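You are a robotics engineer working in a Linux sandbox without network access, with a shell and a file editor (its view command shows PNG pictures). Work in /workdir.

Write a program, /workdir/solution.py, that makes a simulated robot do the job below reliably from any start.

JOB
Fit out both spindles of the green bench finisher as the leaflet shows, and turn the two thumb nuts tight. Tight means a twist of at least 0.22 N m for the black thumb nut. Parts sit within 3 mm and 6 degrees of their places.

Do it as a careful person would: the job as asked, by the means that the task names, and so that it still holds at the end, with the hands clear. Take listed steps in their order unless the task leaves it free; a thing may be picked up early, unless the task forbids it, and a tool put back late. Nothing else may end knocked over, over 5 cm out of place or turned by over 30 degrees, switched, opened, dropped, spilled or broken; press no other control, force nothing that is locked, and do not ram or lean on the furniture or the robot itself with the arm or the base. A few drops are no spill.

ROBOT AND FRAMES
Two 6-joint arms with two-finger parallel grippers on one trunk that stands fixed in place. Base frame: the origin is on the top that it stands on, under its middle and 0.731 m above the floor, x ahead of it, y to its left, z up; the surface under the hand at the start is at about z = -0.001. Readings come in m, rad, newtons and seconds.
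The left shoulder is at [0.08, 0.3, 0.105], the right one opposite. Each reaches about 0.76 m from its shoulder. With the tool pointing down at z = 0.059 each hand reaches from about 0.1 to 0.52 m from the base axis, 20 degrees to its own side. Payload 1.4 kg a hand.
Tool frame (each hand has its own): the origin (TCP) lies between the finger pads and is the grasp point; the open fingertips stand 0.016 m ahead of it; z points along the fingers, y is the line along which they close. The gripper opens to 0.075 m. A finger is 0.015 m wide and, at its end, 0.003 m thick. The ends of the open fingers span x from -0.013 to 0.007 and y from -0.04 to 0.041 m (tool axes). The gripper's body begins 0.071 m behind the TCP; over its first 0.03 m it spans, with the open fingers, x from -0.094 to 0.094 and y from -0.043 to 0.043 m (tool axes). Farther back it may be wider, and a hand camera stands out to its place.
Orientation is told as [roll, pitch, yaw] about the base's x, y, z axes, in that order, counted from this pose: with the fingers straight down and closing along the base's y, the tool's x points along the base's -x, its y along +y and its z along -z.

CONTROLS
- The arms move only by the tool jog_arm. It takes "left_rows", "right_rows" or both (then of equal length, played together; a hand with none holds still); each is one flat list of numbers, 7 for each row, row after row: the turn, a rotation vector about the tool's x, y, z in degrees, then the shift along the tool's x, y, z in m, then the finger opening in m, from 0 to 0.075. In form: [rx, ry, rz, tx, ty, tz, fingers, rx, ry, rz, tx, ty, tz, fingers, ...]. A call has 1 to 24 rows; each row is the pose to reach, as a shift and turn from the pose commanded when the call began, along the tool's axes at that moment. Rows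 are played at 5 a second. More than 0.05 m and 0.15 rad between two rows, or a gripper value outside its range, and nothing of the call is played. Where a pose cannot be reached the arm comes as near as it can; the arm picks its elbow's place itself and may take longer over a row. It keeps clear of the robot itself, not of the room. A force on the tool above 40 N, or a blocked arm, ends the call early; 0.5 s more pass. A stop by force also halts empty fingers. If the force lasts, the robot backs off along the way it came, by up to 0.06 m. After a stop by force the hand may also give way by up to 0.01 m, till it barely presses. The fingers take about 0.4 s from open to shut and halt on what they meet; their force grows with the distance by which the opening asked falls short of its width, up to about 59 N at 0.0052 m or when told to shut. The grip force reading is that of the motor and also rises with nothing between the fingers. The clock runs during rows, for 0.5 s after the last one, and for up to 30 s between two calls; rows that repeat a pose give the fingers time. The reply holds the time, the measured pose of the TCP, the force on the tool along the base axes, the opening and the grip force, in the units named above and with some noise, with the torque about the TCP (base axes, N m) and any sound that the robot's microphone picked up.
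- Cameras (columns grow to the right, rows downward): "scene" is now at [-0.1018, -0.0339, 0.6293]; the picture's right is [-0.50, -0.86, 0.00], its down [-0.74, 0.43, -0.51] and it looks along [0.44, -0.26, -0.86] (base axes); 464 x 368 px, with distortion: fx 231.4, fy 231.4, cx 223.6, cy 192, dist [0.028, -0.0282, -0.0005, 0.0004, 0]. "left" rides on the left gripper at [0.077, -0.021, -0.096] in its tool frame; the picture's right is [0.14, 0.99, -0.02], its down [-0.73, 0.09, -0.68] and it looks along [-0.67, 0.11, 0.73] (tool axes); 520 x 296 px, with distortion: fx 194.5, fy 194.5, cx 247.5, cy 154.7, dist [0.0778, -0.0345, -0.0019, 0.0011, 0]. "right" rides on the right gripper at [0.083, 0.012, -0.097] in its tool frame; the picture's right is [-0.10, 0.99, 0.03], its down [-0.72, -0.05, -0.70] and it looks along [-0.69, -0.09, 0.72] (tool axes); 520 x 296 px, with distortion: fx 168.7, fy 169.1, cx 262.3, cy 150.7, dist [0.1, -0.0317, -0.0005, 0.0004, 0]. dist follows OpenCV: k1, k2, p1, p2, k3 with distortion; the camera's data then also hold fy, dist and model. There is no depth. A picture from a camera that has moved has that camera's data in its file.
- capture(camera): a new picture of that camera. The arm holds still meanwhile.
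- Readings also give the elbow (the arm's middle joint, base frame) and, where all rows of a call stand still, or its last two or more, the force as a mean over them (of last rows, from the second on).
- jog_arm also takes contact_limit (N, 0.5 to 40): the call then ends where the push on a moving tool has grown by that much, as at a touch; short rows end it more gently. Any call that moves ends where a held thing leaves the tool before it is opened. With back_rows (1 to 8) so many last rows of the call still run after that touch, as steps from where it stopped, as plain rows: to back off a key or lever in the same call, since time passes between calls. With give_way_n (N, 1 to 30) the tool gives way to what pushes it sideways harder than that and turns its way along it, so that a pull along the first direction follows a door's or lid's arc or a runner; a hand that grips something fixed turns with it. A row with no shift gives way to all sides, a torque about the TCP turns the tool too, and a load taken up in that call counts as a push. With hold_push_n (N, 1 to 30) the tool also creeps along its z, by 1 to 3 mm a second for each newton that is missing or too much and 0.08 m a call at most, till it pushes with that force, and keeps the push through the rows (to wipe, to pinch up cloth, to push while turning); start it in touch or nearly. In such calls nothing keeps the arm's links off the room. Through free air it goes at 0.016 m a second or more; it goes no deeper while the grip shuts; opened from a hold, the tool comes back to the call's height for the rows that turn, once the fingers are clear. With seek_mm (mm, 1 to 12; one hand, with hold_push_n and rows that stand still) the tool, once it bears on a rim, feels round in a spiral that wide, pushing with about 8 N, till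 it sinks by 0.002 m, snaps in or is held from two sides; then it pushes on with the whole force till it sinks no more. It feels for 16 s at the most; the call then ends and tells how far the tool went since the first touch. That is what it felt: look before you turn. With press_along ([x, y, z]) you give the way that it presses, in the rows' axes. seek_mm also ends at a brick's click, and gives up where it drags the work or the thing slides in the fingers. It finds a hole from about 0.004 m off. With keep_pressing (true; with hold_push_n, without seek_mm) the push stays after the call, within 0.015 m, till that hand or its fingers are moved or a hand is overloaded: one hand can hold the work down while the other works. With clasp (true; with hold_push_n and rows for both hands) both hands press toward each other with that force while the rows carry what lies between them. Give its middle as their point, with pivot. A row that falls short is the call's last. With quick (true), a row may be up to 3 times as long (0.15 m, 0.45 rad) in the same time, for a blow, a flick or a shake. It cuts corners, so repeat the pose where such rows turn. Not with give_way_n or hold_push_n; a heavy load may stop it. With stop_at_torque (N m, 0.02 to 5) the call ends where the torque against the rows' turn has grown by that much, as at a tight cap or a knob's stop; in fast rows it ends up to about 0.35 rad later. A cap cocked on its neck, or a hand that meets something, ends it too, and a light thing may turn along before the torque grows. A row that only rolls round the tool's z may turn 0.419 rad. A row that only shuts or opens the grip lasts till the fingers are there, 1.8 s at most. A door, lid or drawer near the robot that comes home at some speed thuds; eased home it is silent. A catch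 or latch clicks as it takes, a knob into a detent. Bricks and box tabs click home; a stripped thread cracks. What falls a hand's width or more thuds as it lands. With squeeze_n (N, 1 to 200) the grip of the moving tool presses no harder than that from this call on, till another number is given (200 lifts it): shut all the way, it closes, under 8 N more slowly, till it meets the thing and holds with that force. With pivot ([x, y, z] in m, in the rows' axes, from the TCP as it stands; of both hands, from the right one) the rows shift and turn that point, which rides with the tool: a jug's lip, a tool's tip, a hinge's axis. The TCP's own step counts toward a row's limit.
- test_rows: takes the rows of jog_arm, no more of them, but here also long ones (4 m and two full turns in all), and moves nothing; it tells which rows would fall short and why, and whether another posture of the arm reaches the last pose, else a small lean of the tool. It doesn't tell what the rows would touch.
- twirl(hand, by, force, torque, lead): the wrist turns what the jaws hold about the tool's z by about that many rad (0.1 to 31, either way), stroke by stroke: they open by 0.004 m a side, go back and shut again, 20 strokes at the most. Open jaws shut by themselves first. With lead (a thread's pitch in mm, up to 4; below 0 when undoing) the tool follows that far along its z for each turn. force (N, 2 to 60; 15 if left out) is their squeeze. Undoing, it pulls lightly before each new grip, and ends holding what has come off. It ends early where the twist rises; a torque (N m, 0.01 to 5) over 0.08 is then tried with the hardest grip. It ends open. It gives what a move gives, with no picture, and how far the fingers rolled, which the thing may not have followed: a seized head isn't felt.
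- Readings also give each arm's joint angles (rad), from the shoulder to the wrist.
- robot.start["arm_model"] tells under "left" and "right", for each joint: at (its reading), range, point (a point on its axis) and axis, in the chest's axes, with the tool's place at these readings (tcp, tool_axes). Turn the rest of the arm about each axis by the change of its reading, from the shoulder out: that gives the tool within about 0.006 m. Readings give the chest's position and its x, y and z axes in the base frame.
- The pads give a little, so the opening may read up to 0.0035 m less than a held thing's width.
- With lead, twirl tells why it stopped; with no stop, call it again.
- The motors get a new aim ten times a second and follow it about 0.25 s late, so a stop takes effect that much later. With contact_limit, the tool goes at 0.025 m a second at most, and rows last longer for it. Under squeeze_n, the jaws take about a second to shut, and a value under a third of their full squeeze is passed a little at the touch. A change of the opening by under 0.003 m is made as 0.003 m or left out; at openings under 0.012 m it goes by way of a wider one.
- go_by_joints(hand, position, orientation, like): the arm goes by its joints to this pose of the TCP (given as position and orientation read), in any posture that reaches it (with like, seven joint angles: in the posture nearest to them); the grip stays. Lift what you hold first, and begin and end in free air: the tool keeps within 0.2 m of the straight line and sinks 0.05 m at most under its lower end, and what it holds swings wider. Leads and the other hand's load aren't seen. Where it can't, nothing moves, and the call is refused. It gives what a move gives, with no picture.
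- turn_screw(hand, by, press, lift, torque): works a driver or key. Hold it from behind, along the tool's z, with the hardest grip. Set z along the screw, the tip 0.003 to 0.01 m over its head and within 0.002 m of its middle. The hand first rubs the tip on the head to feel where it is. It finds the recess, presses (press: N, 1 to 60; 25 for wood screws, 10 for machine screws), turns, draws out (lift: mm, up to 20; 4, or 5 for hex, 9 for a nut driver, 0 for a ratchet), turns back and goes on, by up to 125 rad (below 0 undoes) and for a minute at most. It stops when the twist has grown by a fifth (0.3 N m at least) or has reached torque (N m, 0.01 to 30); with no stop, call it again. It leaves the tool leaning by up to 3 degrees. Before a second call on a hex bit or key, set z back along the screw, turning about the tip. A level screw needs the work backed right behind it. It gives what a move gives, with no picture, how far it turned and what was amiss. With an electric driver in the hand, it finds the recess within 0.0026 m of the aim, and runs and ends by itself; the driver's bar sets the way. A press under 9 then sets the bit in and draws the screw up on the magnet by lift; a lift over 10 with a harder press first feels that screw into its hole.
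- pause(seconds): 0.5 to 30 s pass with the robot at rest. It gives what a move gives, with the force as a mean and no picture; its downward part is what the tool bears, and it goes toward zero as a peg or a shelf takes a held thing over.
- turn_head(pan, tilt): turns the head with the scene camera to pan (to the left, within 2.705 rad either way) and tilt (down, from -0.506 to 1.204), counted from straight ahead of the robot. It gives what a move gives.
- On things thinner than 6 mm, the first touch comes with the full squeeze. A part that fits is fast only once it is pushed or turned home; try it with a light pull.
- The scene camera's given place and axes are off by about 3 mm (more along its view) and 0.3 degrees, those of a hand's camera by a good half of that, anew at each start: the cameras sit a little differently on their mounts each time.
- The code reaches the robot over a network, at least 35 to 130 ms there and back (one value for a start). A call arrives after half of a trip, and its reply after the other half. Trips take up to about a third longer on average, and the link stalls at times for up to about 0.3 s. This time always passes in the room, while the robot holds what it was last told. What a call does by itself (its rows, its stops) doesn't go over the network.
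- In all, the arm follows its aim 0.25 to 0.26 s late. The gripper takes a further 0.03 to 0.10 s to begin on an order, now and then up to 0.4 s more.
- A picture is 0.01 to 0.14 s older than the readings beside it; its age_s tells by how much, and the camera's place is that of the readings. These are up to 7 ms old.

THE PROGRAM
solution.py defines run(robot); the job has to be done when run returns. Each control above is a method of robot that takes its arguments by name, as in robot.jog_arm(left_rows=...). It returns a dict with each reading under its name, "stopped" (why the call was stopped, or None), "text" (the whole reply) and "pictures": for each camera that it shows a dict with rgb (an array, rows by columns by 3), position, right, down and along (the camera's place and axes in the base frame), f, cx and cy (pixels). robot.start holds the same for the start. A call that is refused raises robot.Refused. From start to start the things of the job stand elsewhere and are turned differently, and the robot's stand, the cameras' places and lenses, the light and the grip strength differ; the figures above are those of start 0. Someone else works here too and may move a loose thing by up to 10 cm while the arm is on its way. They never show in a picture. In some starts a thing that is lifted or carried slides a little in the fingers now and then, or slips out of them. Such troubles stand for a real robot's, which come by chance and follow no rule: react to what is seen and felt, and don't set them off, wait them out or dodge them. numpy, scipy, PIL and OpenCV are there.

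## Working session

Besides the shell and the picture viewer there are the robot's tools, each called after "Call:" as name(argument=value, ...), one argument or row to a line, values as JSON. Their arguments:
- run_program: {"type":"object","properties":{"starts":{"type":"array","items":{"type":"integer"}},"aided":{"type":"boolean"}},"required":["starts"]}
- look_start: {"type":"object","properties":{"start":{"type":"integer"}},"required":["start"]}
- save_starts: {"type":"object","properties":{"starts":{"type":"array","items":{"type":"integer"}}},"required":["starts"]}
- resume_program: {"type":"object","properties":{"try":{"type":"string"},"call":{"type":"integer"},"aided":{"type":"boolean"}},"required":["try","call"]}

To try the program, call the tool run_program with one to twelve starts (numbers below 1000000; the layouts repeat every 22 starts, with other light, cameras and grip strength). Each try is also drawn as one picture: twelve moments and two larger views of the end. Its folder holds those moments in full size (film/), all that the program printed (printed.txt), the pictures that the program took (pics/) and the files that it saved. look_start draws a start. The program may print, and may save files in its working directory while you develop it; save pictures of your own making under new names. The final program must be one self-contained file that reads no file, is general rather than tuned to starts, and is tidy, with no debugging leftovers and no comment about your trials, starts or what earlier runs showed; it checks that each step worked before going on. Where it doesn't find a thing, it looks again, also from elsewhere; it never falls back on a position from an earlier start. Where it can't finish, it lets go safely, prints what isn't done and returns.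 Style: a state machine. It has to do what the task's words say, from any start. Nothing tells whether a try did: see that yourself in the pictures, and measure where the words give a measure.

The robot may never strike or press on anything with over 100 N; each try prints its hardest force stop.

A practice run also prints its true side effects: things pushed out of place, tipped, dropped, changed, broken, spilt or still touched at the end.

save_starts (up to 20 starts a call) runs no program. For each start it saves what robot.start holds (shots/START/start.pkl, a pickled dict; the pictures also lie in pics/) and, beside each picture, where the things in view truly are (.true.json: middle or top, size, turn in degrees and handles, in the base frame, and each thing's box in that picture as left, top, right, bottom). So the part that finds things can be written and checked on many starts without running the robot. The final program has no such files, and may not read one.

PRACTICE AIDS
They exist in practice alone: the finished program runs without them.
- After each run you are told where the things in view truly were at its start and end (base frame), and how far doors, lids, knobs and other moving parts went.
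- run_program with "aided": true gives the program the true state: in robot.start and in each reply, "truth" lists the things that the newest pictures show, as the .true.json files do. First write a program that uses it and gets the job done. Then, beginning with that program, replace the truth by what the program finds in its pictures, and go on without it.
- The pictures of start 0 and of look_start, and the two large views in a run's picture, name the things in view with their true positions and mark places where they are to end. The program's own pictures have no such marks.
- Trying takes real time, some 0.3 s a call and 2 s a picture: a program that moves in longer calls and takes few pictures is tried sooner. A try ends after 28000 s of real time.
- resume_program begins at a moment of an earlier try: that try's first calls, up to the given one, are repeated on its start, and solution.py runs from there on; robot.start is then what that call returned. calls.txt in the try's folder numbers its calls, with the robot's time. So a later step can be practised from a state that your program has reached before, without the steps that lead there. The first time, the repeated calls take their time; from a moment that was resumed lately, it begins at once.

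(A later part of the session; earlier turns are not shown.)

Call:
run_program(
  starts=[7012,7013,7014,7015,7016,7017,7018,7019,7020,7021,7022],
)

```text
start 7012: the program ran to its end; ended at 1509 s after 885 calls; force stops 0; side effects: none; picture: runs/051_start7012/film.png
truly, at the start (base frame, m): steel flange middle [0.369, -0.509, 0.004], turned 29.0 degrees; red sanding drum middle [0.219, -0.07, 0.014], turned -35.0 degrees; blue spacer middle [0.103, -0.014, 0.006], turned -36.0 degrees; yellow sanding drum middle [0.112, 0.089, 0.013], turned 89.0 degrees; blue spacer middle [0.205, -0.145, 0.006], turned 7.0 degrees; brass burnishing disc middle [0.166, -0.305, 0.007], turned 105.0 degrees; steel flange middle [0.402, 0.04, 0.004], turned -40.0 degrees; steel flange middle [0.096, -0.157, 0.004], turned -135.0 degrees; black round brush middle [0.157, -0.454, 0.016], turned 10.0 degrees; white felt mop middle [0.319, 0.028, 0.009], turned 32.0 degrees; blue spacer middle [0.041, -0.072, 0.006], turned -18.0 degrees; brown round brush middle [0.3, -0.397, 0.016], turned -97.0 degrees; steel flange middle [0.069, -0.454, 0.004], turned -118.0 degrees; black thumb nut middle [0.255, 0.015, 0.008], turned -40.0 degrees; black thumb nut middle [0.23, -0.316, 0.008], turned 90.0 degrees; pink buckle strap middle [0.405, 0.29, 0.03], turned 1.0 degrees
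truly, at the end (base frame, m): steel flange middle [0.332, -0.153, 0.168], turned -164.0 degrees; red sanding drum middle [0.332, -0.153, 0.079], turned -63.0 degrees; blue spacer middle [0.332, -0.152, 0.101], turned 154.0 degrees; yellow sanding drum middle [0.331, -0.153, 0.121], turned -65.0 degrees; brass burnishing disc middle [0.331, -0.152, 0.156], turned 167.0 degrees; steel flange middle [0.334, -0.288, 0.169], turned -53.0 degrees; steel flange middle [0.331, -0.153, 0.059], turned -58.0 degrees; black round brush middle [0.334, -0.289, 0.081], turned 82.0 degrees; white felt mop middle [0.334, -0.289, 0.107], turned -74.0 degrees; blue spacer middle [0.332, -0.153, 0.141], turned 150.0 degrees; brown round brush middle [0.334, -0.289, 0.148], turned -174.0 degrees; black thumb nut middle [0.332, -0.153, 0.182], turned 168.0 degrees; black thumb nut middle [0.334, -0.289, 0.183], turned 17.0 degrees; right black outsole middle [0.267, 0.392, 0.016], turned 24.0 degrees; right cork midsole middle [0.222, 0.278, 0.006], turned -4.0 degrees; pink heel cup middle [0.398, 0.373, 0.025], turned 1.0 degrees
Trouble in pick: the spacer is not in the fingers
Both spindles are fitted out and both thumb nuts are tight.

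start 7013: the program ran to its end; ended at 1621 s after 865 calls; force stops 0; side effects: none; picture: runs/051_start7013/film.png
truly, at the start (base frame, m): steel flange middle [0.139, -0.509, -0.002], turned 178.0 degrees; red sanding drum middle [0.274, -0.092, 0.009], turned 62.0 degrees; blue spacer middle [0.591, -0.053, 0.0], turned 148.0 degrees; yellow sanding drum middle [0.173, -0.087, 0.007], turned 180.0 degrees; brass burnishing disc middle [0.184, -0.247, 0.001], turned -145.0 degrees; steel flange middle [0.423, -0.074, -0.002], turned -172.0 degrees; black round brush middle [0.281, -0.269, 0.011], turned -164.0 degrees; white felt mop middle [0.155, -0.625, 0.003], turned -76.0 degrees; blue spacer middle [0.176, -0.359, 0.0], turned -103.0 degrees; brown round brush middle [0.313, -0.562, 0.011], turned -129.0 degrees; steel flange middle [0.453, -0.621, -0.002], turned -28.0 degrees; black thumb nut middle [0.387, -0.147, 0.002], turned 30.0 degrees; black thumb nut middle [0.562, -0.632, 0.002], turned 60.0 degrees; pink heel cup middle [0.414, 0.249, 0.018], turned 5.0 degrees; pink buckle strap middle [0.427, 0.166, 0.024], turned 5.0 degrees; right black outsole middle [0.251, 0.253, 0.011], turned -1.0 degrees
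truly, at the end (base frame, m): red sanding drum middle [0.382, -0.277, 0.077], turned 24.0 degrees; blue spacer middle [0.382, -0.277, 0.144], turned 112.0 degrees; yellow sanding drum middle [0.381, -0.277, 0.122], turned -47.0 degrees; blue spacer middle [0.394, -0.421, 0.125], turned -33.0 degrees; brass burnishing disc middle [0.381, -0.276, 0.159], turned -115.0 degrees; steel flange middle [0.381, -0.277, 0.172], turned 45.0 degrees; steel flange middle [0.393, -0.42, 0.173], turned -84.0 degrees; black round brush middle [0.394, -0.421, 0.079], turned -176.0 degrees; white felt mop middle [0.394, -0.421, 0.107], turned -21.0 degrees; blue spacer middle [0.381, -0.277, 0.1], turned 72.0 degrees; brown round brush middle [0.393, -0.42, 0.15], turned 155.0 degrees; black thumb nut middle [0.382, -0.277, 0.186], turned -172.0 degrees; black thumb nut middle [0.393, -0.421, 0.187], turned 141.0 degrees; right black outsole middle [0.251, 0.253, 0.011], turned -1.0 degrees; pink heel cup middle [0.414, 0.249, 0.018], turned 5.0 degrees; right cork midsole middle [0.287, 0.144, -0.001], turned 7.0 degrees
Both spindles are fitted out and both thumb nuts are tight.

start 7014: the program ran to its end; ended at 22 s after 10 calls; force stops 0; side effects: none; picture: runs/051_start7014/film.png
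truly, at the start (base frame, m): steel flange middle [0.477, -0.141, -0.003], turned 118.0 degrees; red sanding drum middle [0.273, -0.266, 0.008], turned 166.0 degrees; blue spacer middle [0.228, -0.199, -0.001], turned -173.0 degrees; yellow sanding drum middle [0.524, -0.056, 0.006], turned 64.0 degrees; blue spacer middle [0.561, -0.69, -0.001], turned 25.0 degrees; brass burnishing disc middle [0.174, -0.355, 0.0], turned 92.0 degrees; steel flange middle [0.313, -0.133, -0.003], turned -88.0 degrees; steel flange middle [0.468, -0.299, -0.003], turned -76.0 degrees; black round brush middle [0.339, -0.585, 0.01], turned -76.0 degrees; white felt mop middle [0.155, -0.604, 0.002], turned -12.0 degrees; blue spacer middle [0.141, -0.053, -0.001], turned 116.0 degrees; brown round brush middle [0.228, -0.468, 0.01], turned -16.0 degrees; steel flange middle [0.443, -0.638, -0.003], turned 20.0 degrees; black thumb nut middle [0.142, -0.236, 0.001], turned 61.0 degrees; black thumb nut middle [0.104, -0.469, 0.001], turned -44.0 degrees; right black outsole middle [0.353, 0.247, 0.01], turned -9.0 degrees
truly, at the end (base frame, m): steel flange middle [0.477, -0.141, -0.003], turned 118.0 degrees; red sanding drum middle [0.273, -0.266, 0.008], turned 166.0 degrees; blue spacer middle [0.228, -0.199, -0.001], turned -173.0 degrees; yellow sanding drum middle [0.524, -0.056, 0.006], turned 64.0 degrees; blue spacer middle [0.561, -0.69, -0.001], turned 25.0 degrees; brass burnishing disc middle [0.174, -0.355, 0.0], turned 92.0 degrees; steel flange middle [0.313, -0.133, -0.003], turned -88.0 degrees; steel flange middle [0.468, -0.299, -0.003], turned -76.0 degrees; black round brush middle [0.339, -0.585, 0.01], turned -76.0 degrees; white felt mop middle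 [0.155, -0.604, 0.002], turned -12.0 degrees; blue spacer middle [0.141, -0.053, -0.001], turned 116.0 degrees; brown round brush middle [0.228, -0.468, 0.01], turned -16.0 degrees; steel flange middle [0.443, -0.638, -0.003], turned 20.0 degrees; black thumb nut middle [0.142, -0.236, 0.001], turned 61.0 degrees; right black outsole middle [0.353, 0.247, 0.01], turned -9.0 degrees; right cork midsole middle [0.337, 0.129, -0.001], turned -5.0 degrees
Trouble in prepare: the finisher is not in sight
Stopped, as the finisher is not in sight. Not done: the flange on the left spindle, the flange on the right spindle, the black brush on the right spindle, the red drum on the left spindle, the mop on the right spindle, the spacer on the left spindle, the spacer on the right spindle, the yellow drum on the left spindle, the brown brush on the right spindle, the spacer on the left spindle, the brass disc on the left spindle, the flange on the left spindle, the flange on the right spindle, the thumb nut on the left spindle, the thumb nut on the right spindle.

start 7015: the program ran to its end; ended at 882 s after 500 calls; force stops 0; side effects: none; picture: runs/051_start7015/film.png
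truly, at the start (base frame, m): steel flange middle [0.261, -0.125, -0.002], turned 119.0 degrees; red sanding drum middle [0.295, -0.218, 0.01], turned 117.0 degrees; blue spacer middle [0.525, 0.045, 0.001], turned -128.0 degrees; yellow sanding drum middle [0.252, -0.413, 0.007], turned 170.0 degrees; blue spacer middle [0.38, -0.005, 0.001], turned 13.0 degrees; brass burnishing disc middle [0.342, -0.532, 0.001], turned 22.0 degrees; steel flange middle [0.606, 0.01, -0.002], turned 94.0 degrees; steel flange middle [0.568, -0.487, -0.002], turned 63.0 degrees; black round brush middle [0.363, -0.432, 0.012], turned -18.0 degrees; white felt mop middle [0.182, -0.102, 0.003], turned -71.0 degrees; blue spacer middle [0.143, -0.016, 0.001], turned 1.0 degrees; brown round brush middle [0.275, -0.326, 0.012], turned -74.0 degrees; black thumb nut middle [0.182, -0.297, 0.002], turned -160.0 degrees; black thumb nut middle [0.18, -0.499, 0.002], turned -67.0 degrees; pink buckle strap middle [0.463, 0.267, 0.023], turned 1.0 degrees; pink heel cup middle [0.456, 0.347, 0.018], turned 1.0 degrees
truly, at the end (base frame, m): steel flange middle [0.39, -0.168, 0.059], turned 164.0 degrees; red sanding drum middle [0.39, -0.169, 0.081], turned 115.0 degrees; blue spacer middle [0.39, -0.168, 0.137], turned -98.0 degrees; yellow sanding drum middle [0.252, -0.413, 0.007], turned 170.0 degrees; blue spacer middle [0.39, -0.169, 0.106], turned -4.0 degrees; brass burnishing disc middle [0.342, -0.532, 0.001], turned 22.0 degrees; steel flange middle [0.606, 0.01, -0.002], turned 94.0 degrees; steel flange middle [0.568, -0.487, -0.002], turned 63.0 degrees; black round brush middle [0.392, -0.321, 0.083], turned -7.0 degrees; white felt mop middle [0.392, -0.321,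 0.113], turned -120.0 degrees; blue spacer middle [0.39, -0.168, 0.122], turned 156.0 degrees; brown round brush middle [0.275, -0.326, 0.012], turned -74.0 degrees; black thumb nut middle [0.182, -0.297, 0.002], turned -160.0 degrees; black thumb nut middle [0.18, -0.499, 0.002], turned -67.0 degrees; right black outsole middle [0.287, 0.383, 0.011], turned -1.0 degrees; right cork midsole middle [0.319, 0.278, 0.0], turned 9.0 degrees
Trouble in verify: the spacer is not on its spindle
Trouble in verify: the spacer is not on its spindle
Stopped, as no spacer is to be found. Not done: the spacer on the right spindle, the yellow drum on the left spindle, the brown brush on the right spindle, the spacer on the left spindle, the brass disc on the left spindle, the flange on the left spindle, the flange on the right spindle, the thumb nut on the left spindle, the thumb nut on the right spindle.

start 7016: the program ran to its end; ended at 1465 s after 787 calls; force stops 0; side effects: none; picture: runs/051_start7016/film.png
truly, at the start (base frame, m): red sanding drum middle [0.189, -0.078, 0.009], turned -140.0 degrees; blue spacer middle [0.231, -0.516, 0.0], turned 177.0 degrees; yellow sanding drum middle [0.268, -0.229, 0.007], turned -100.0 degrees; blue spacer middle [0.217, -0.016, 0.0], turned 31.0 degrees; brass burnishing disc middle [0.457, -0.452, 0.001], turned -171.0 degrees; steel flange middle [0.338, 0.046, -0.002], turned -153.0 degrees; steel flange middle [0.494, -0.332, -0.002], turned 133.0 degrees; black round brush middle [0.188, -0.236, 0.011], turned -132.0 degrees; white felt mop middle [0.496, 0.008, 0.003], turned -26.0 degrees; blue spacer middle [0.414, -0.095, 0.0], turned -113.0 degrees; brown round brush middle [0.348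, -0.443, 0.011], turned -65.0 degrees; black thumb nut middle [0.487, -0.122, 0.002], turned 112.0 degrees; black thumb nut middle [0.268, -0.057, 0.002], turned -70.0 degrees; pink heel cup middle [0.475, 0.325, 0.017], turned -1.0 degrees; pink buckle strap middle [0.479, 0.246, 0.022], turned -1.0 degrees; right black outsole middle [0.337, 0.358, 0.012], turned -18.0 degrees
truly, at the end (base frame, m): steel flange middle [0.39, -0.192, 0.168], turned -48.0 degrees; red sanding drum middle [0.39, -0.191, 0.075], turned -79.0 degrees; blue spacer middle [0.391, -0.192, 0.14], turned -114.0 degrees; yellow sanding drum middle [0.39, -0.191, 0.119], turned -109.0 degrees; blue spacer middle [0.39, -0.192, 0.098], turned 31.0 degrees; brass burnishing disc middle [0.39, -0.191, 0.155], turned -133.0 degrees; steel flange middle [0.388, -0.332, 0.054], turned 146.0 degrees; steel flange middle [0.388, -0.332, 0.169], turned -174.0 degrees; black round brush middle [0.388, -0.333, 0.077], turned 150.0 degrees; white felt mop middle [0.388, -0.332, 0.104], turned 46.0 degrees; blue spacer middle [0.388, -0.332, 0.121], turned 5.0 degrees; brown round brush middle [0.388, -0.332, 0.146], turned -42.0 degrees; black thumb nut middle [0.388, -0.332, 0.182], turned 24.0 degrees; black thumb nut middle [0.391, -0.191, 0.181], turned -98.0 degrees; right black outsole middle [0.337, 0.358, 0.012], turned -18.0 degrees; right cork midsole middle [0.319, 0.242, 0.0], turned -1.0 degrees
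Both spindles are fitted out and both thumb nuts are tight.

start 7017: the program ran to its end; ended at 1828 s after 1021 calls; force stops 0; side effects: none; picture: runs/051_start7017/film.png
truly, at the start (base frame, m): steel flange middle [0.525, -0.029, 0.003], turned 66.0 degrees; red sanding drum middle [0.167, -0.32, 0.015], turned 171.0 degrees; blue spacer middle [0.294, -0.195, 0.006], turned 127.0 degrees; yellow sanding drum middle [0.221, -0.209, 0.013], turned 91.0 degrees; brass burnishing disc middle [0.298, -0.261, 0.007], turned -142.0 degrees; steel flange middle [0.323, -0.093, 0.003], turned 106.0 degrees; steel flange middle [0.233, -0.372, 0.003], turned 102.0 degrees; black round brush middle [0.308, -0.432, 0.017], turned 10.0 degrees; white felt mop middle [0.328, -0.524, 0.009], turned -94.0 degrees; blue spacer middle [0.138, -0.548, 0.006], turned 145.0 degrees; brown round brush middle [0.436, -0.555, 0.017], turned -125.0 degrees; steel flange middle [0.299, -0.609, 0.003], turned -88.0 degrees; black thumb nut middle [0.47, -0.069, 0.008], turned -154.0 degrees; black thumb nut middle [0.61, -0.578, 0.008], turned 98.0 degrees; pink heel cup middle [0.458, 0.283, 0.022], turned 5.0 degrees; pink buckle strap middle [0.47, 0.205, 0.027], turned 5.0 degrees
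truly, at the end (base frame, m): steel flange middle [0.437, -0.387, 0.191], turned 92.0 degrees; red sanding drum middle [0.425, -0.232, 0.088], turned 0.0 degrees; blue spacer middle [0.437, -0.386, 0.139], turned -112.0 degrees; yellow sanding drum middle [0.425, -0.232, 0.136], turned 103.0 degrees; blue spacer middle [0.425, -0.232, 0.159], turned 94.0 degrees; brass burnishing disc middle [0.424, -0.232, 0.176], turned -145.0 degrees; steel flange middle [0.425, -0.232, 0.066], turned 150.0 degrees; steel flange middle [0.436, -0.386, 0.066], turned 85.0 degrees; black round brush middle [0.437, -0.386, 0.09], turned 29.0 degrees; white felt mop middle [0.437, -0.386, 0.12], turned -56.0 degrees; blue spacer middle [0.425, -0.232, 0.113], turned -132.0 degrees; brown round brush middle [0.437, -0.387, 0.166], turned 173.0 degrees; steel flange middle [0.425, -0.232, 0.19], turned -24.0 degrees; black thumb nut middle [0.425, -0.232, 0.205], turned -167.0 degrees; black thumb nut middle [0.437, -0.386, 0.206], turned -30.0 degrees; right black outsole middle [0.241, 0.301, 0.016], turned 10.0 degrees
Trouble in pick: the flange is not in the fingers
Trouble in run_nut_down: the thumb nut is not between the fingers
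Both spindles are fitted out and both thumb nuts are tight.

start 7018: the program ran to its end; ended at 1625 s after 854 calls; force stops 0; side effects: none; picture: runs/051_start7018/film.png
truly, at the start (base frame, m): steel flange middle [0.498, -0.37, 0.004], turned 95.0 degrees; red sanding drum middle [0.245, -0.323, 0.015], turned 104.0 degrees; blue spacer middle [0.192, -0.134, 0.007], turned -72.0 degrees; yellow sanding drum middle [0.089, -0.099, 0.013], turned -36.0 degrees; blue spacer middle [0.146, 0.035, 0.007], turned 27.0 degrees; brass burnishing disc middle [0.363, -0.06, 0.007], turned 92.0 degrees; steel flange middle [0.452, 0.06, 0.004], turned -140.0 degrees; steel flange middle [0.32, 0.051, 0.004], turned 81.0 degrees; black round brush middle [0.293, -0.204, 0.017], turned -32.0 degrees; white felt mop middle [0.508, -0.001, 0.009], turned -24.0 degrees; blue spacer middle [0.508, -0.546, 0.007], turned 109.0 degrees; brown round brush middle [0.263, -0.504, 0.017], turned -115.0 degrees; steel flange middle [0.483, -0.429, 0.004], turned 96.0 degrees; black thumb nut middle [0.226, -0.015, 0.008], turned -64.0 degrees; black thumb nut middle [0.393, -0.458, 0.008], turned 162.0 degrees; pink buckle strap middle [0.438, 0.248, 0.032], turned 4.0 degrees
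truly, at the end (base frame, m): steel flange middle [0.402, -0.336, 0.173], turned -177.0 degrees; red sanding drum middle [0.391, -0.198, 0.081], turned 136.0 degrees; blue spacer middle [0.392, -0.197, 0.103], turned 32.0 degrees; yellow sanding drum middle [0.391, -0.198, 0.124], turned 88.0 degrees; blue spacer middle [0.402, -0.336, 0.127], turned -59.0 degrees; brass burnishing disc middle [0.391, -0.198, 0.16], turned -129.0 degrees; steel flange middle [0.391, -0.198, 0.173], turned 178.0 degrees; black round brush middle [0.402, -0.337, 0.083], turned 43.0 degrees; white felt mop middle [0.402, -0.337, 0.11], turned 151.0 degrees; blue spacer middle [0.391, -0.198, 0.145], turned 162.0 degrees; brown round brush middle [0.402, -0.337, 0.151], turned -72.0 degrees; black thumb nut middle [0.402, -0.337, 0.187], turned -104.0 degrees; black thumb nut middle [0.391, -0.198, 0.186], turned -121.0 degrees; right black outsole middle [0.262, 0.334, 0.019], turned 1.0 degrees; right cork midsole middle [0.279, 0.228, 0.006], turned 4.0 degrees; pink heel cup middle [0.426, 0.335, 0.026], turned 4.0 degrees
Trouble in pick: the flange is not in the fingers
Both spindles are fitted out and both thumb nuts are tight.

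start 7019: the program ran to its end; ended at 1523 s after 805 calls; force stops 0; side effects: none; picture: runs/051_start7019/film.png
truly, at the start (base frame, m): steel flange middle [0.277, -0.009, -0.005], turned -19.0 degrees; red sanding drum middle [0.281, -0.443, 0.006], turned 119.0 degrees; blue spacer middle [0.28, 0.107, -0.002], turned 28.0 degrees; yellow sanding drum middle [0.222, -0.092, 0.004], turned -156.0 degrees; blue spacer middle [0.271, -0.152, -0.002], turned -49.0 degrees; brass burnishing disc middle [0.48, -0.381, -0.002], turned 25.0 degrees; steel flange middle [0.543, 0.044, -0.005], turned -10.0 degrees; black round brush middle [0.409, -0.004, 0.008], turned -161.0 degrees; white felt mop middle [0.396, 0.122, 0.0], turned -50.0 degrees; blue spacer middle [0.143, 0.098, -0.002], turned -37.0 degrees; brown round brush middle [0.269, -0.345, 0.008], turned -83.0 degrees; steel flange middle [0.463, -0.27, -0.005], turned 132.0 degrees; black thumb nut middle [0.149, -0.287, -0.001], turned -4.0 degrees; black thumb nut middle [0.449, -0.079, -0.001], turned -122.0 degrees; pink buckle strap middle [0.424, 0.295, 0.019], turned 5.0 degrees; pink heel cup middle [0.413, 0.371, 0.014], turned 5.0 degrees
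truly, at the end (base frame, m): steel flange middle [0.38, -0.151, 0.05], turned -40.0 degrees; red sanding drum middle [0.38, -0.151, 0.07], turned 79.0 degrees; blue spacer middle [0.381, -0.15, 0.133], turned -123.0 degrees; yellow sanding drum middle [0.381, -0.151, 0.113], turned 168.0 degrees; blue spacer middle [0.392, -0.287, 0.115], turned -79.0 degrees; brass burnishing disc middle [0.381, -0.151, 0.148], turned -64.0 degrees; steel flange middle [0.392, -0.287, 0.161], turned 45.0 degrees; steel flange middle [0.38, -0.151, 0.16], turned -9.0 degrees; black round brush middle [0.393, -0.287, 0.072], turned -71.0 degrees; white felt mop middle [0.393, -0.287, 0.099], turned -109.0 degrees; blue spacer middle [0.381, -0.151, 0.093], turned 145.0 degrees; brown round brush middle [0.393, -0.288, 0.14], turned -55.0 degrees; black thumb nut middle [0.381, -0.151, 0.174], turned 17.0 degrees; black thumb nut middle [0.392, -0.287, 0.175], turned 50.0 degrees; right black outsole middle [0.257, 0.373, 0.009], turned 5.0 degrees; right cork midsole middle [0.265, 0.275, -0.002], turned 5.0 degrees
Both spindles are fitted out and both thumb nuts are tight.

start 7020: the program ran to its end; ended at 1597 s after 887 calls; force stops 0; side effects: none; picture: runs/051_start7020/film.png
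truly, at the start (base frame, m): steel flange middle [0.231, -0.221, 0.004], turned 104.0 degrees; red sanding drum middle [0.202, -0.052, 0.015], turned -54.0 degrees; blue spacer middle [0.463, 0.099, 0.007], turned 80.0 degrees; yellow sanding drum middle [0.321, -0.034, 0.013], turned -79.0 degrees; blue spacer middle [0.155, -0.509, 0.007], turned -125.0 degrees; brass burnishing disc middle [0.389, 0.027, 0.007], turned 48.0 degrees; steel flange middle [0.426, -0.185, 0.004], turned 173.0 degrees; steel flange middle [0.117, -0.448, 0.004], turned -61.0 degrees; black round brush middle [0.18, -0.275, 0.017], turned -55.0 degrees; white felt mop middle [0.213, 0.074, 0.009], turned 163.0 degrees; blue spacer middle [0.456, -0.47, 0.007], turned -129.0 degrees; brown round brush middle [0.348, -0.377, 0.017], turned 66.0 degrees; black thumb nut middle [0.092, -0.152, 0.008], turned 62.0 degrees; black thumb nut middle [0.305, 0.016, 0.008], turned -171.0 degrees; pink buckle strap middle [0.382, 0.307, 0.032], turned 4.0 degrees; pink flower strap middle [0.39, 0.211, 0.026], turned 4.0 degrees
truly, at the end (base frame, m): steel flange middle [0.336, -0.139, 0.172], turned -128.0 degrees; red sanding drum middle [0.337, -0.139, 0.081], turned -8.0 degrees; blue spacer middle [0.336, -0.139, 0.145], turned 55.0 degrees; yellow sanding drum middle [0.336, -0.138, 0.124], turned -175.0 degrees; blue spacer middle [0.337, -0.139, 0.103], turned -41.0 degrees; brass burnishing disc middle [0.337, -0.139, 0.16], turned 138.0 degrees; steel flange middle [0.347, -0.277, 0.173], turned -172.0 degrees; black round brush middle [0.348, -0.277, 0.083], turned -12.0 degrees; white felt mop middle [0.347, -0.278, 0.11], turned 66.0 degrees; brown round brush middle [0.347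, -0.277, 0.151], turned 112.0 degrees; black thumb nut middle [0.337, -0.139, 0.186], turned -95.0 degrees; black thumb nut middle [0.348, -0.277, 0.187], turned -128.0 degrees; right black outsole middle [0.224, 0.403, 0.018], turned 8.0 degrees; right cork midsole middle [0.261, 0.284, 0.006], turned 28.0 degrees; pink buckle strap middle [0.382, 0.307, 0.032], turned 4.0 degrees; pink heel cup middle [0.37, 0.395, 0.027], turned 4.0 degrees
Trouble in pick: the brown brush does not lie where it seemed to
Both spindles are fitted out and both thumb nuts are tight.

start 7021: the program ran to its end; ended at 1600 s after 900 calls; force stops 0; side effects: none; picture: runs/051_start7021/film.png
truly, at the start (base frame, m): steel flange middle [0.542, -0.074, -0.002], turned 123.0 degrees; red sanding drum middle [0.296, -0.157, 0.01], turned -130.0 degrees; blue spacer middle [0.174, -0.243, 0.001], turned -34.0 degrees; yellow sanding drum middle [0.32, -0.27, 0.008], turned 36.0 degrees; blue spacer middle [0.403, 0.002, 0.001], turned -178.0 degrees; brass burnishing disc middle [0.381, -0.091, 0.001], turned -158.0 degrees; steel flange middle [0.486, -0.187, -0.002], turned 46.0 degrees; steel flange middle [0.251, -0.211, -0.002], turned -163.0 degrees; black round brush middle [0.292, -0.435, 0.012], turned 50.0 degrees; white felt mop middle [0.279, -0.605, 0.004], turned -50.0 degrees; blue spacer middle [0.518, -0.5, 0.001], turned -63.0 degrees; brown round brush middle [0.379, -0.596, 0.012], turned -104.0 degrees; steel flange middle [0.511, -0.613, -0.002], turned -77.0 degrees; black thumb nut middle [0.181, -0.095, 0.003], turned 74.0 degrees; black thumb nut middle [0.142, -0.428, 0.003], turned -58.0 degrees; pink heel cup middle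 [0.432, 0.249, 0.018], turned 5.0 degrees
truly, at the end (base frame, m): steel flange middle [0.414, -0.423, 0.183], turned -102.0 degrees; red sanding drum middle [0.401, -0.271, 0.082], turned 5.0 degrees; blue spacer middle [0.401, -0.271, 0.106], turned -2.0 degrees; yellow sanding drum middle [0.401, -0.272, 0.129], turned 13.0 degrees; blue spacer middle [0.415, -0.423, 0.132], turned 116.0 degrees; brass burnishing disc middle [0.401, -0.271, 0.168], turned -82.0 degrees; black round brush middle [0.414, -0.423, 0.084], turned 71.0 degrees; white felt mop middle [0.414, -0.423, 0.113], turned -13.0 degrees; blue spacer middle [0.401, -0.271, 0.152], turned -57.0 degrees; brown round brush middle [0.413, -0.423, 0.158], turned -79.0 degrees; steel flange middle [0.401, -0.272, 0.182], turned 39.0 degrees; black thumb nut middle [0.401, -0.271, 0.196], turned -156.0 degrees; black thumb nut middle [0.414, -0.423, 0.197], turned 56.0 degrees; right black outsole middle [0.24, 0.24, 0.01], turned 19.0 degrees; pink heel cup middle [0.432, 0.249, 0.018], turned 5.0 degrees; right cork midsole middle [0.285, 0.147, 0.0], turned 5.0 degrees
Trouble in pick: the flange is not in the fingers
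Both spindles are fitted out and both thumb nuts are tight.

start 7022: the program ran to its end; ended at 1431 s after 805 calls; force stops 0; side effects: none; picture: runs/051_start7022/film.png
truly, at the start (base frame, m): steel flange middle [0.181, -0.233, 0.002], turned -155.0 degrees; red sanding drum middle [0.384, -0.101, 0.013], turned 71.0 degrees; blue spacer middle [0.593, -0.027, 0.005], turned -51.0 degrees; yellow sanding drum middle [0.392, -0.011, 0.011], turned 73.0 degrees; blue spacer middle [0.294, -0.061, 0.005], turned -165.0 degrees; brass burnishing disc middle [0.523, -0.032, 0.005], turned -166.0 degrees; steel flange middle [0.474, -0.106, 0.002], turned -78.0 degrees; steel flange middle [0.284, -0.595, 0.002], turned 86.0 degrees; black round brush middle [0.438, -0.53, 0.014], turned 60.0 degrees; white felt mop middle [0.136, -0.56, 0.007], turned 48.0 degrees; blue spacer middle [0.63, -0.576, 0.005], turned 180.0 degrees; brown round brush middle [0.226, -0.344, 0.014], turned -71.0 degrees; steel flange middle [0.22, -0.459, 0.002], turned -115.0 degrees; black thumb nut middle [0.273, -0.166, 0.006], turned 96.0 degrees; black thumb nut middle [0.389, -0.61, 0.006], turned -160.0 degrees; pink heel cup middle [0.48, 0.296, 0.024], turned 1.0 degrees
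truly, at the end (base frame, m): red sanding drum middle [0.413, -0.234, 0.077], turned 52.0 degrees; blue spacer middle [0.416, -0.37, 0.121], turned 45.0 degrees; yellow sanding drum middle [0.413, -0.235, 0.119], turned -89.0 degrees; blue spacer middle [0.414, -0.235, 0.099], turned 160.0 degrees; brass burnishing disc middle [0.413, -0.234, 0.154], turned 113.0 degrees; steel flange middle [0.413, -0.234, 0.166], turned -91.0 degrees; black round brush middle [0.415, -0.37, 0.079], turned 85.0 degrees; white felt mop middle [0.415, -0.37, 0.105], turned 117.0 degrees; blue spacer middle [0.413, -0.235, 0.139], turned -83.0 degrees; brown round brush middle [0.416, -0.37, 0.145], turned -84.0 degrees; steel flange middle [0.415, -0.37, 0.167], turned -94.0 degrees; black thumb nut middle [0.414, -0.234, 0.179], turned -172.0 degrees; black thumb nut middle [0.416, -0.37, 0.18], turned -5.0 degrees; right black outsole middle [0.285, 0.305, 0.015], turned -5.0 degrees; right cork midsole middle [0.327, 0.199, 0.004], turned 1.0 degrees; pink heel cup middle [0.48, 0.296, 0.024], turned 1.0 degrees
Trouble in set_down: the right arm was stopped in row 15 (right hand): the held thing left the tool; the commanded pose is now the measured one
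Both spindles are fitted out and both thumb nuts are tight.
```

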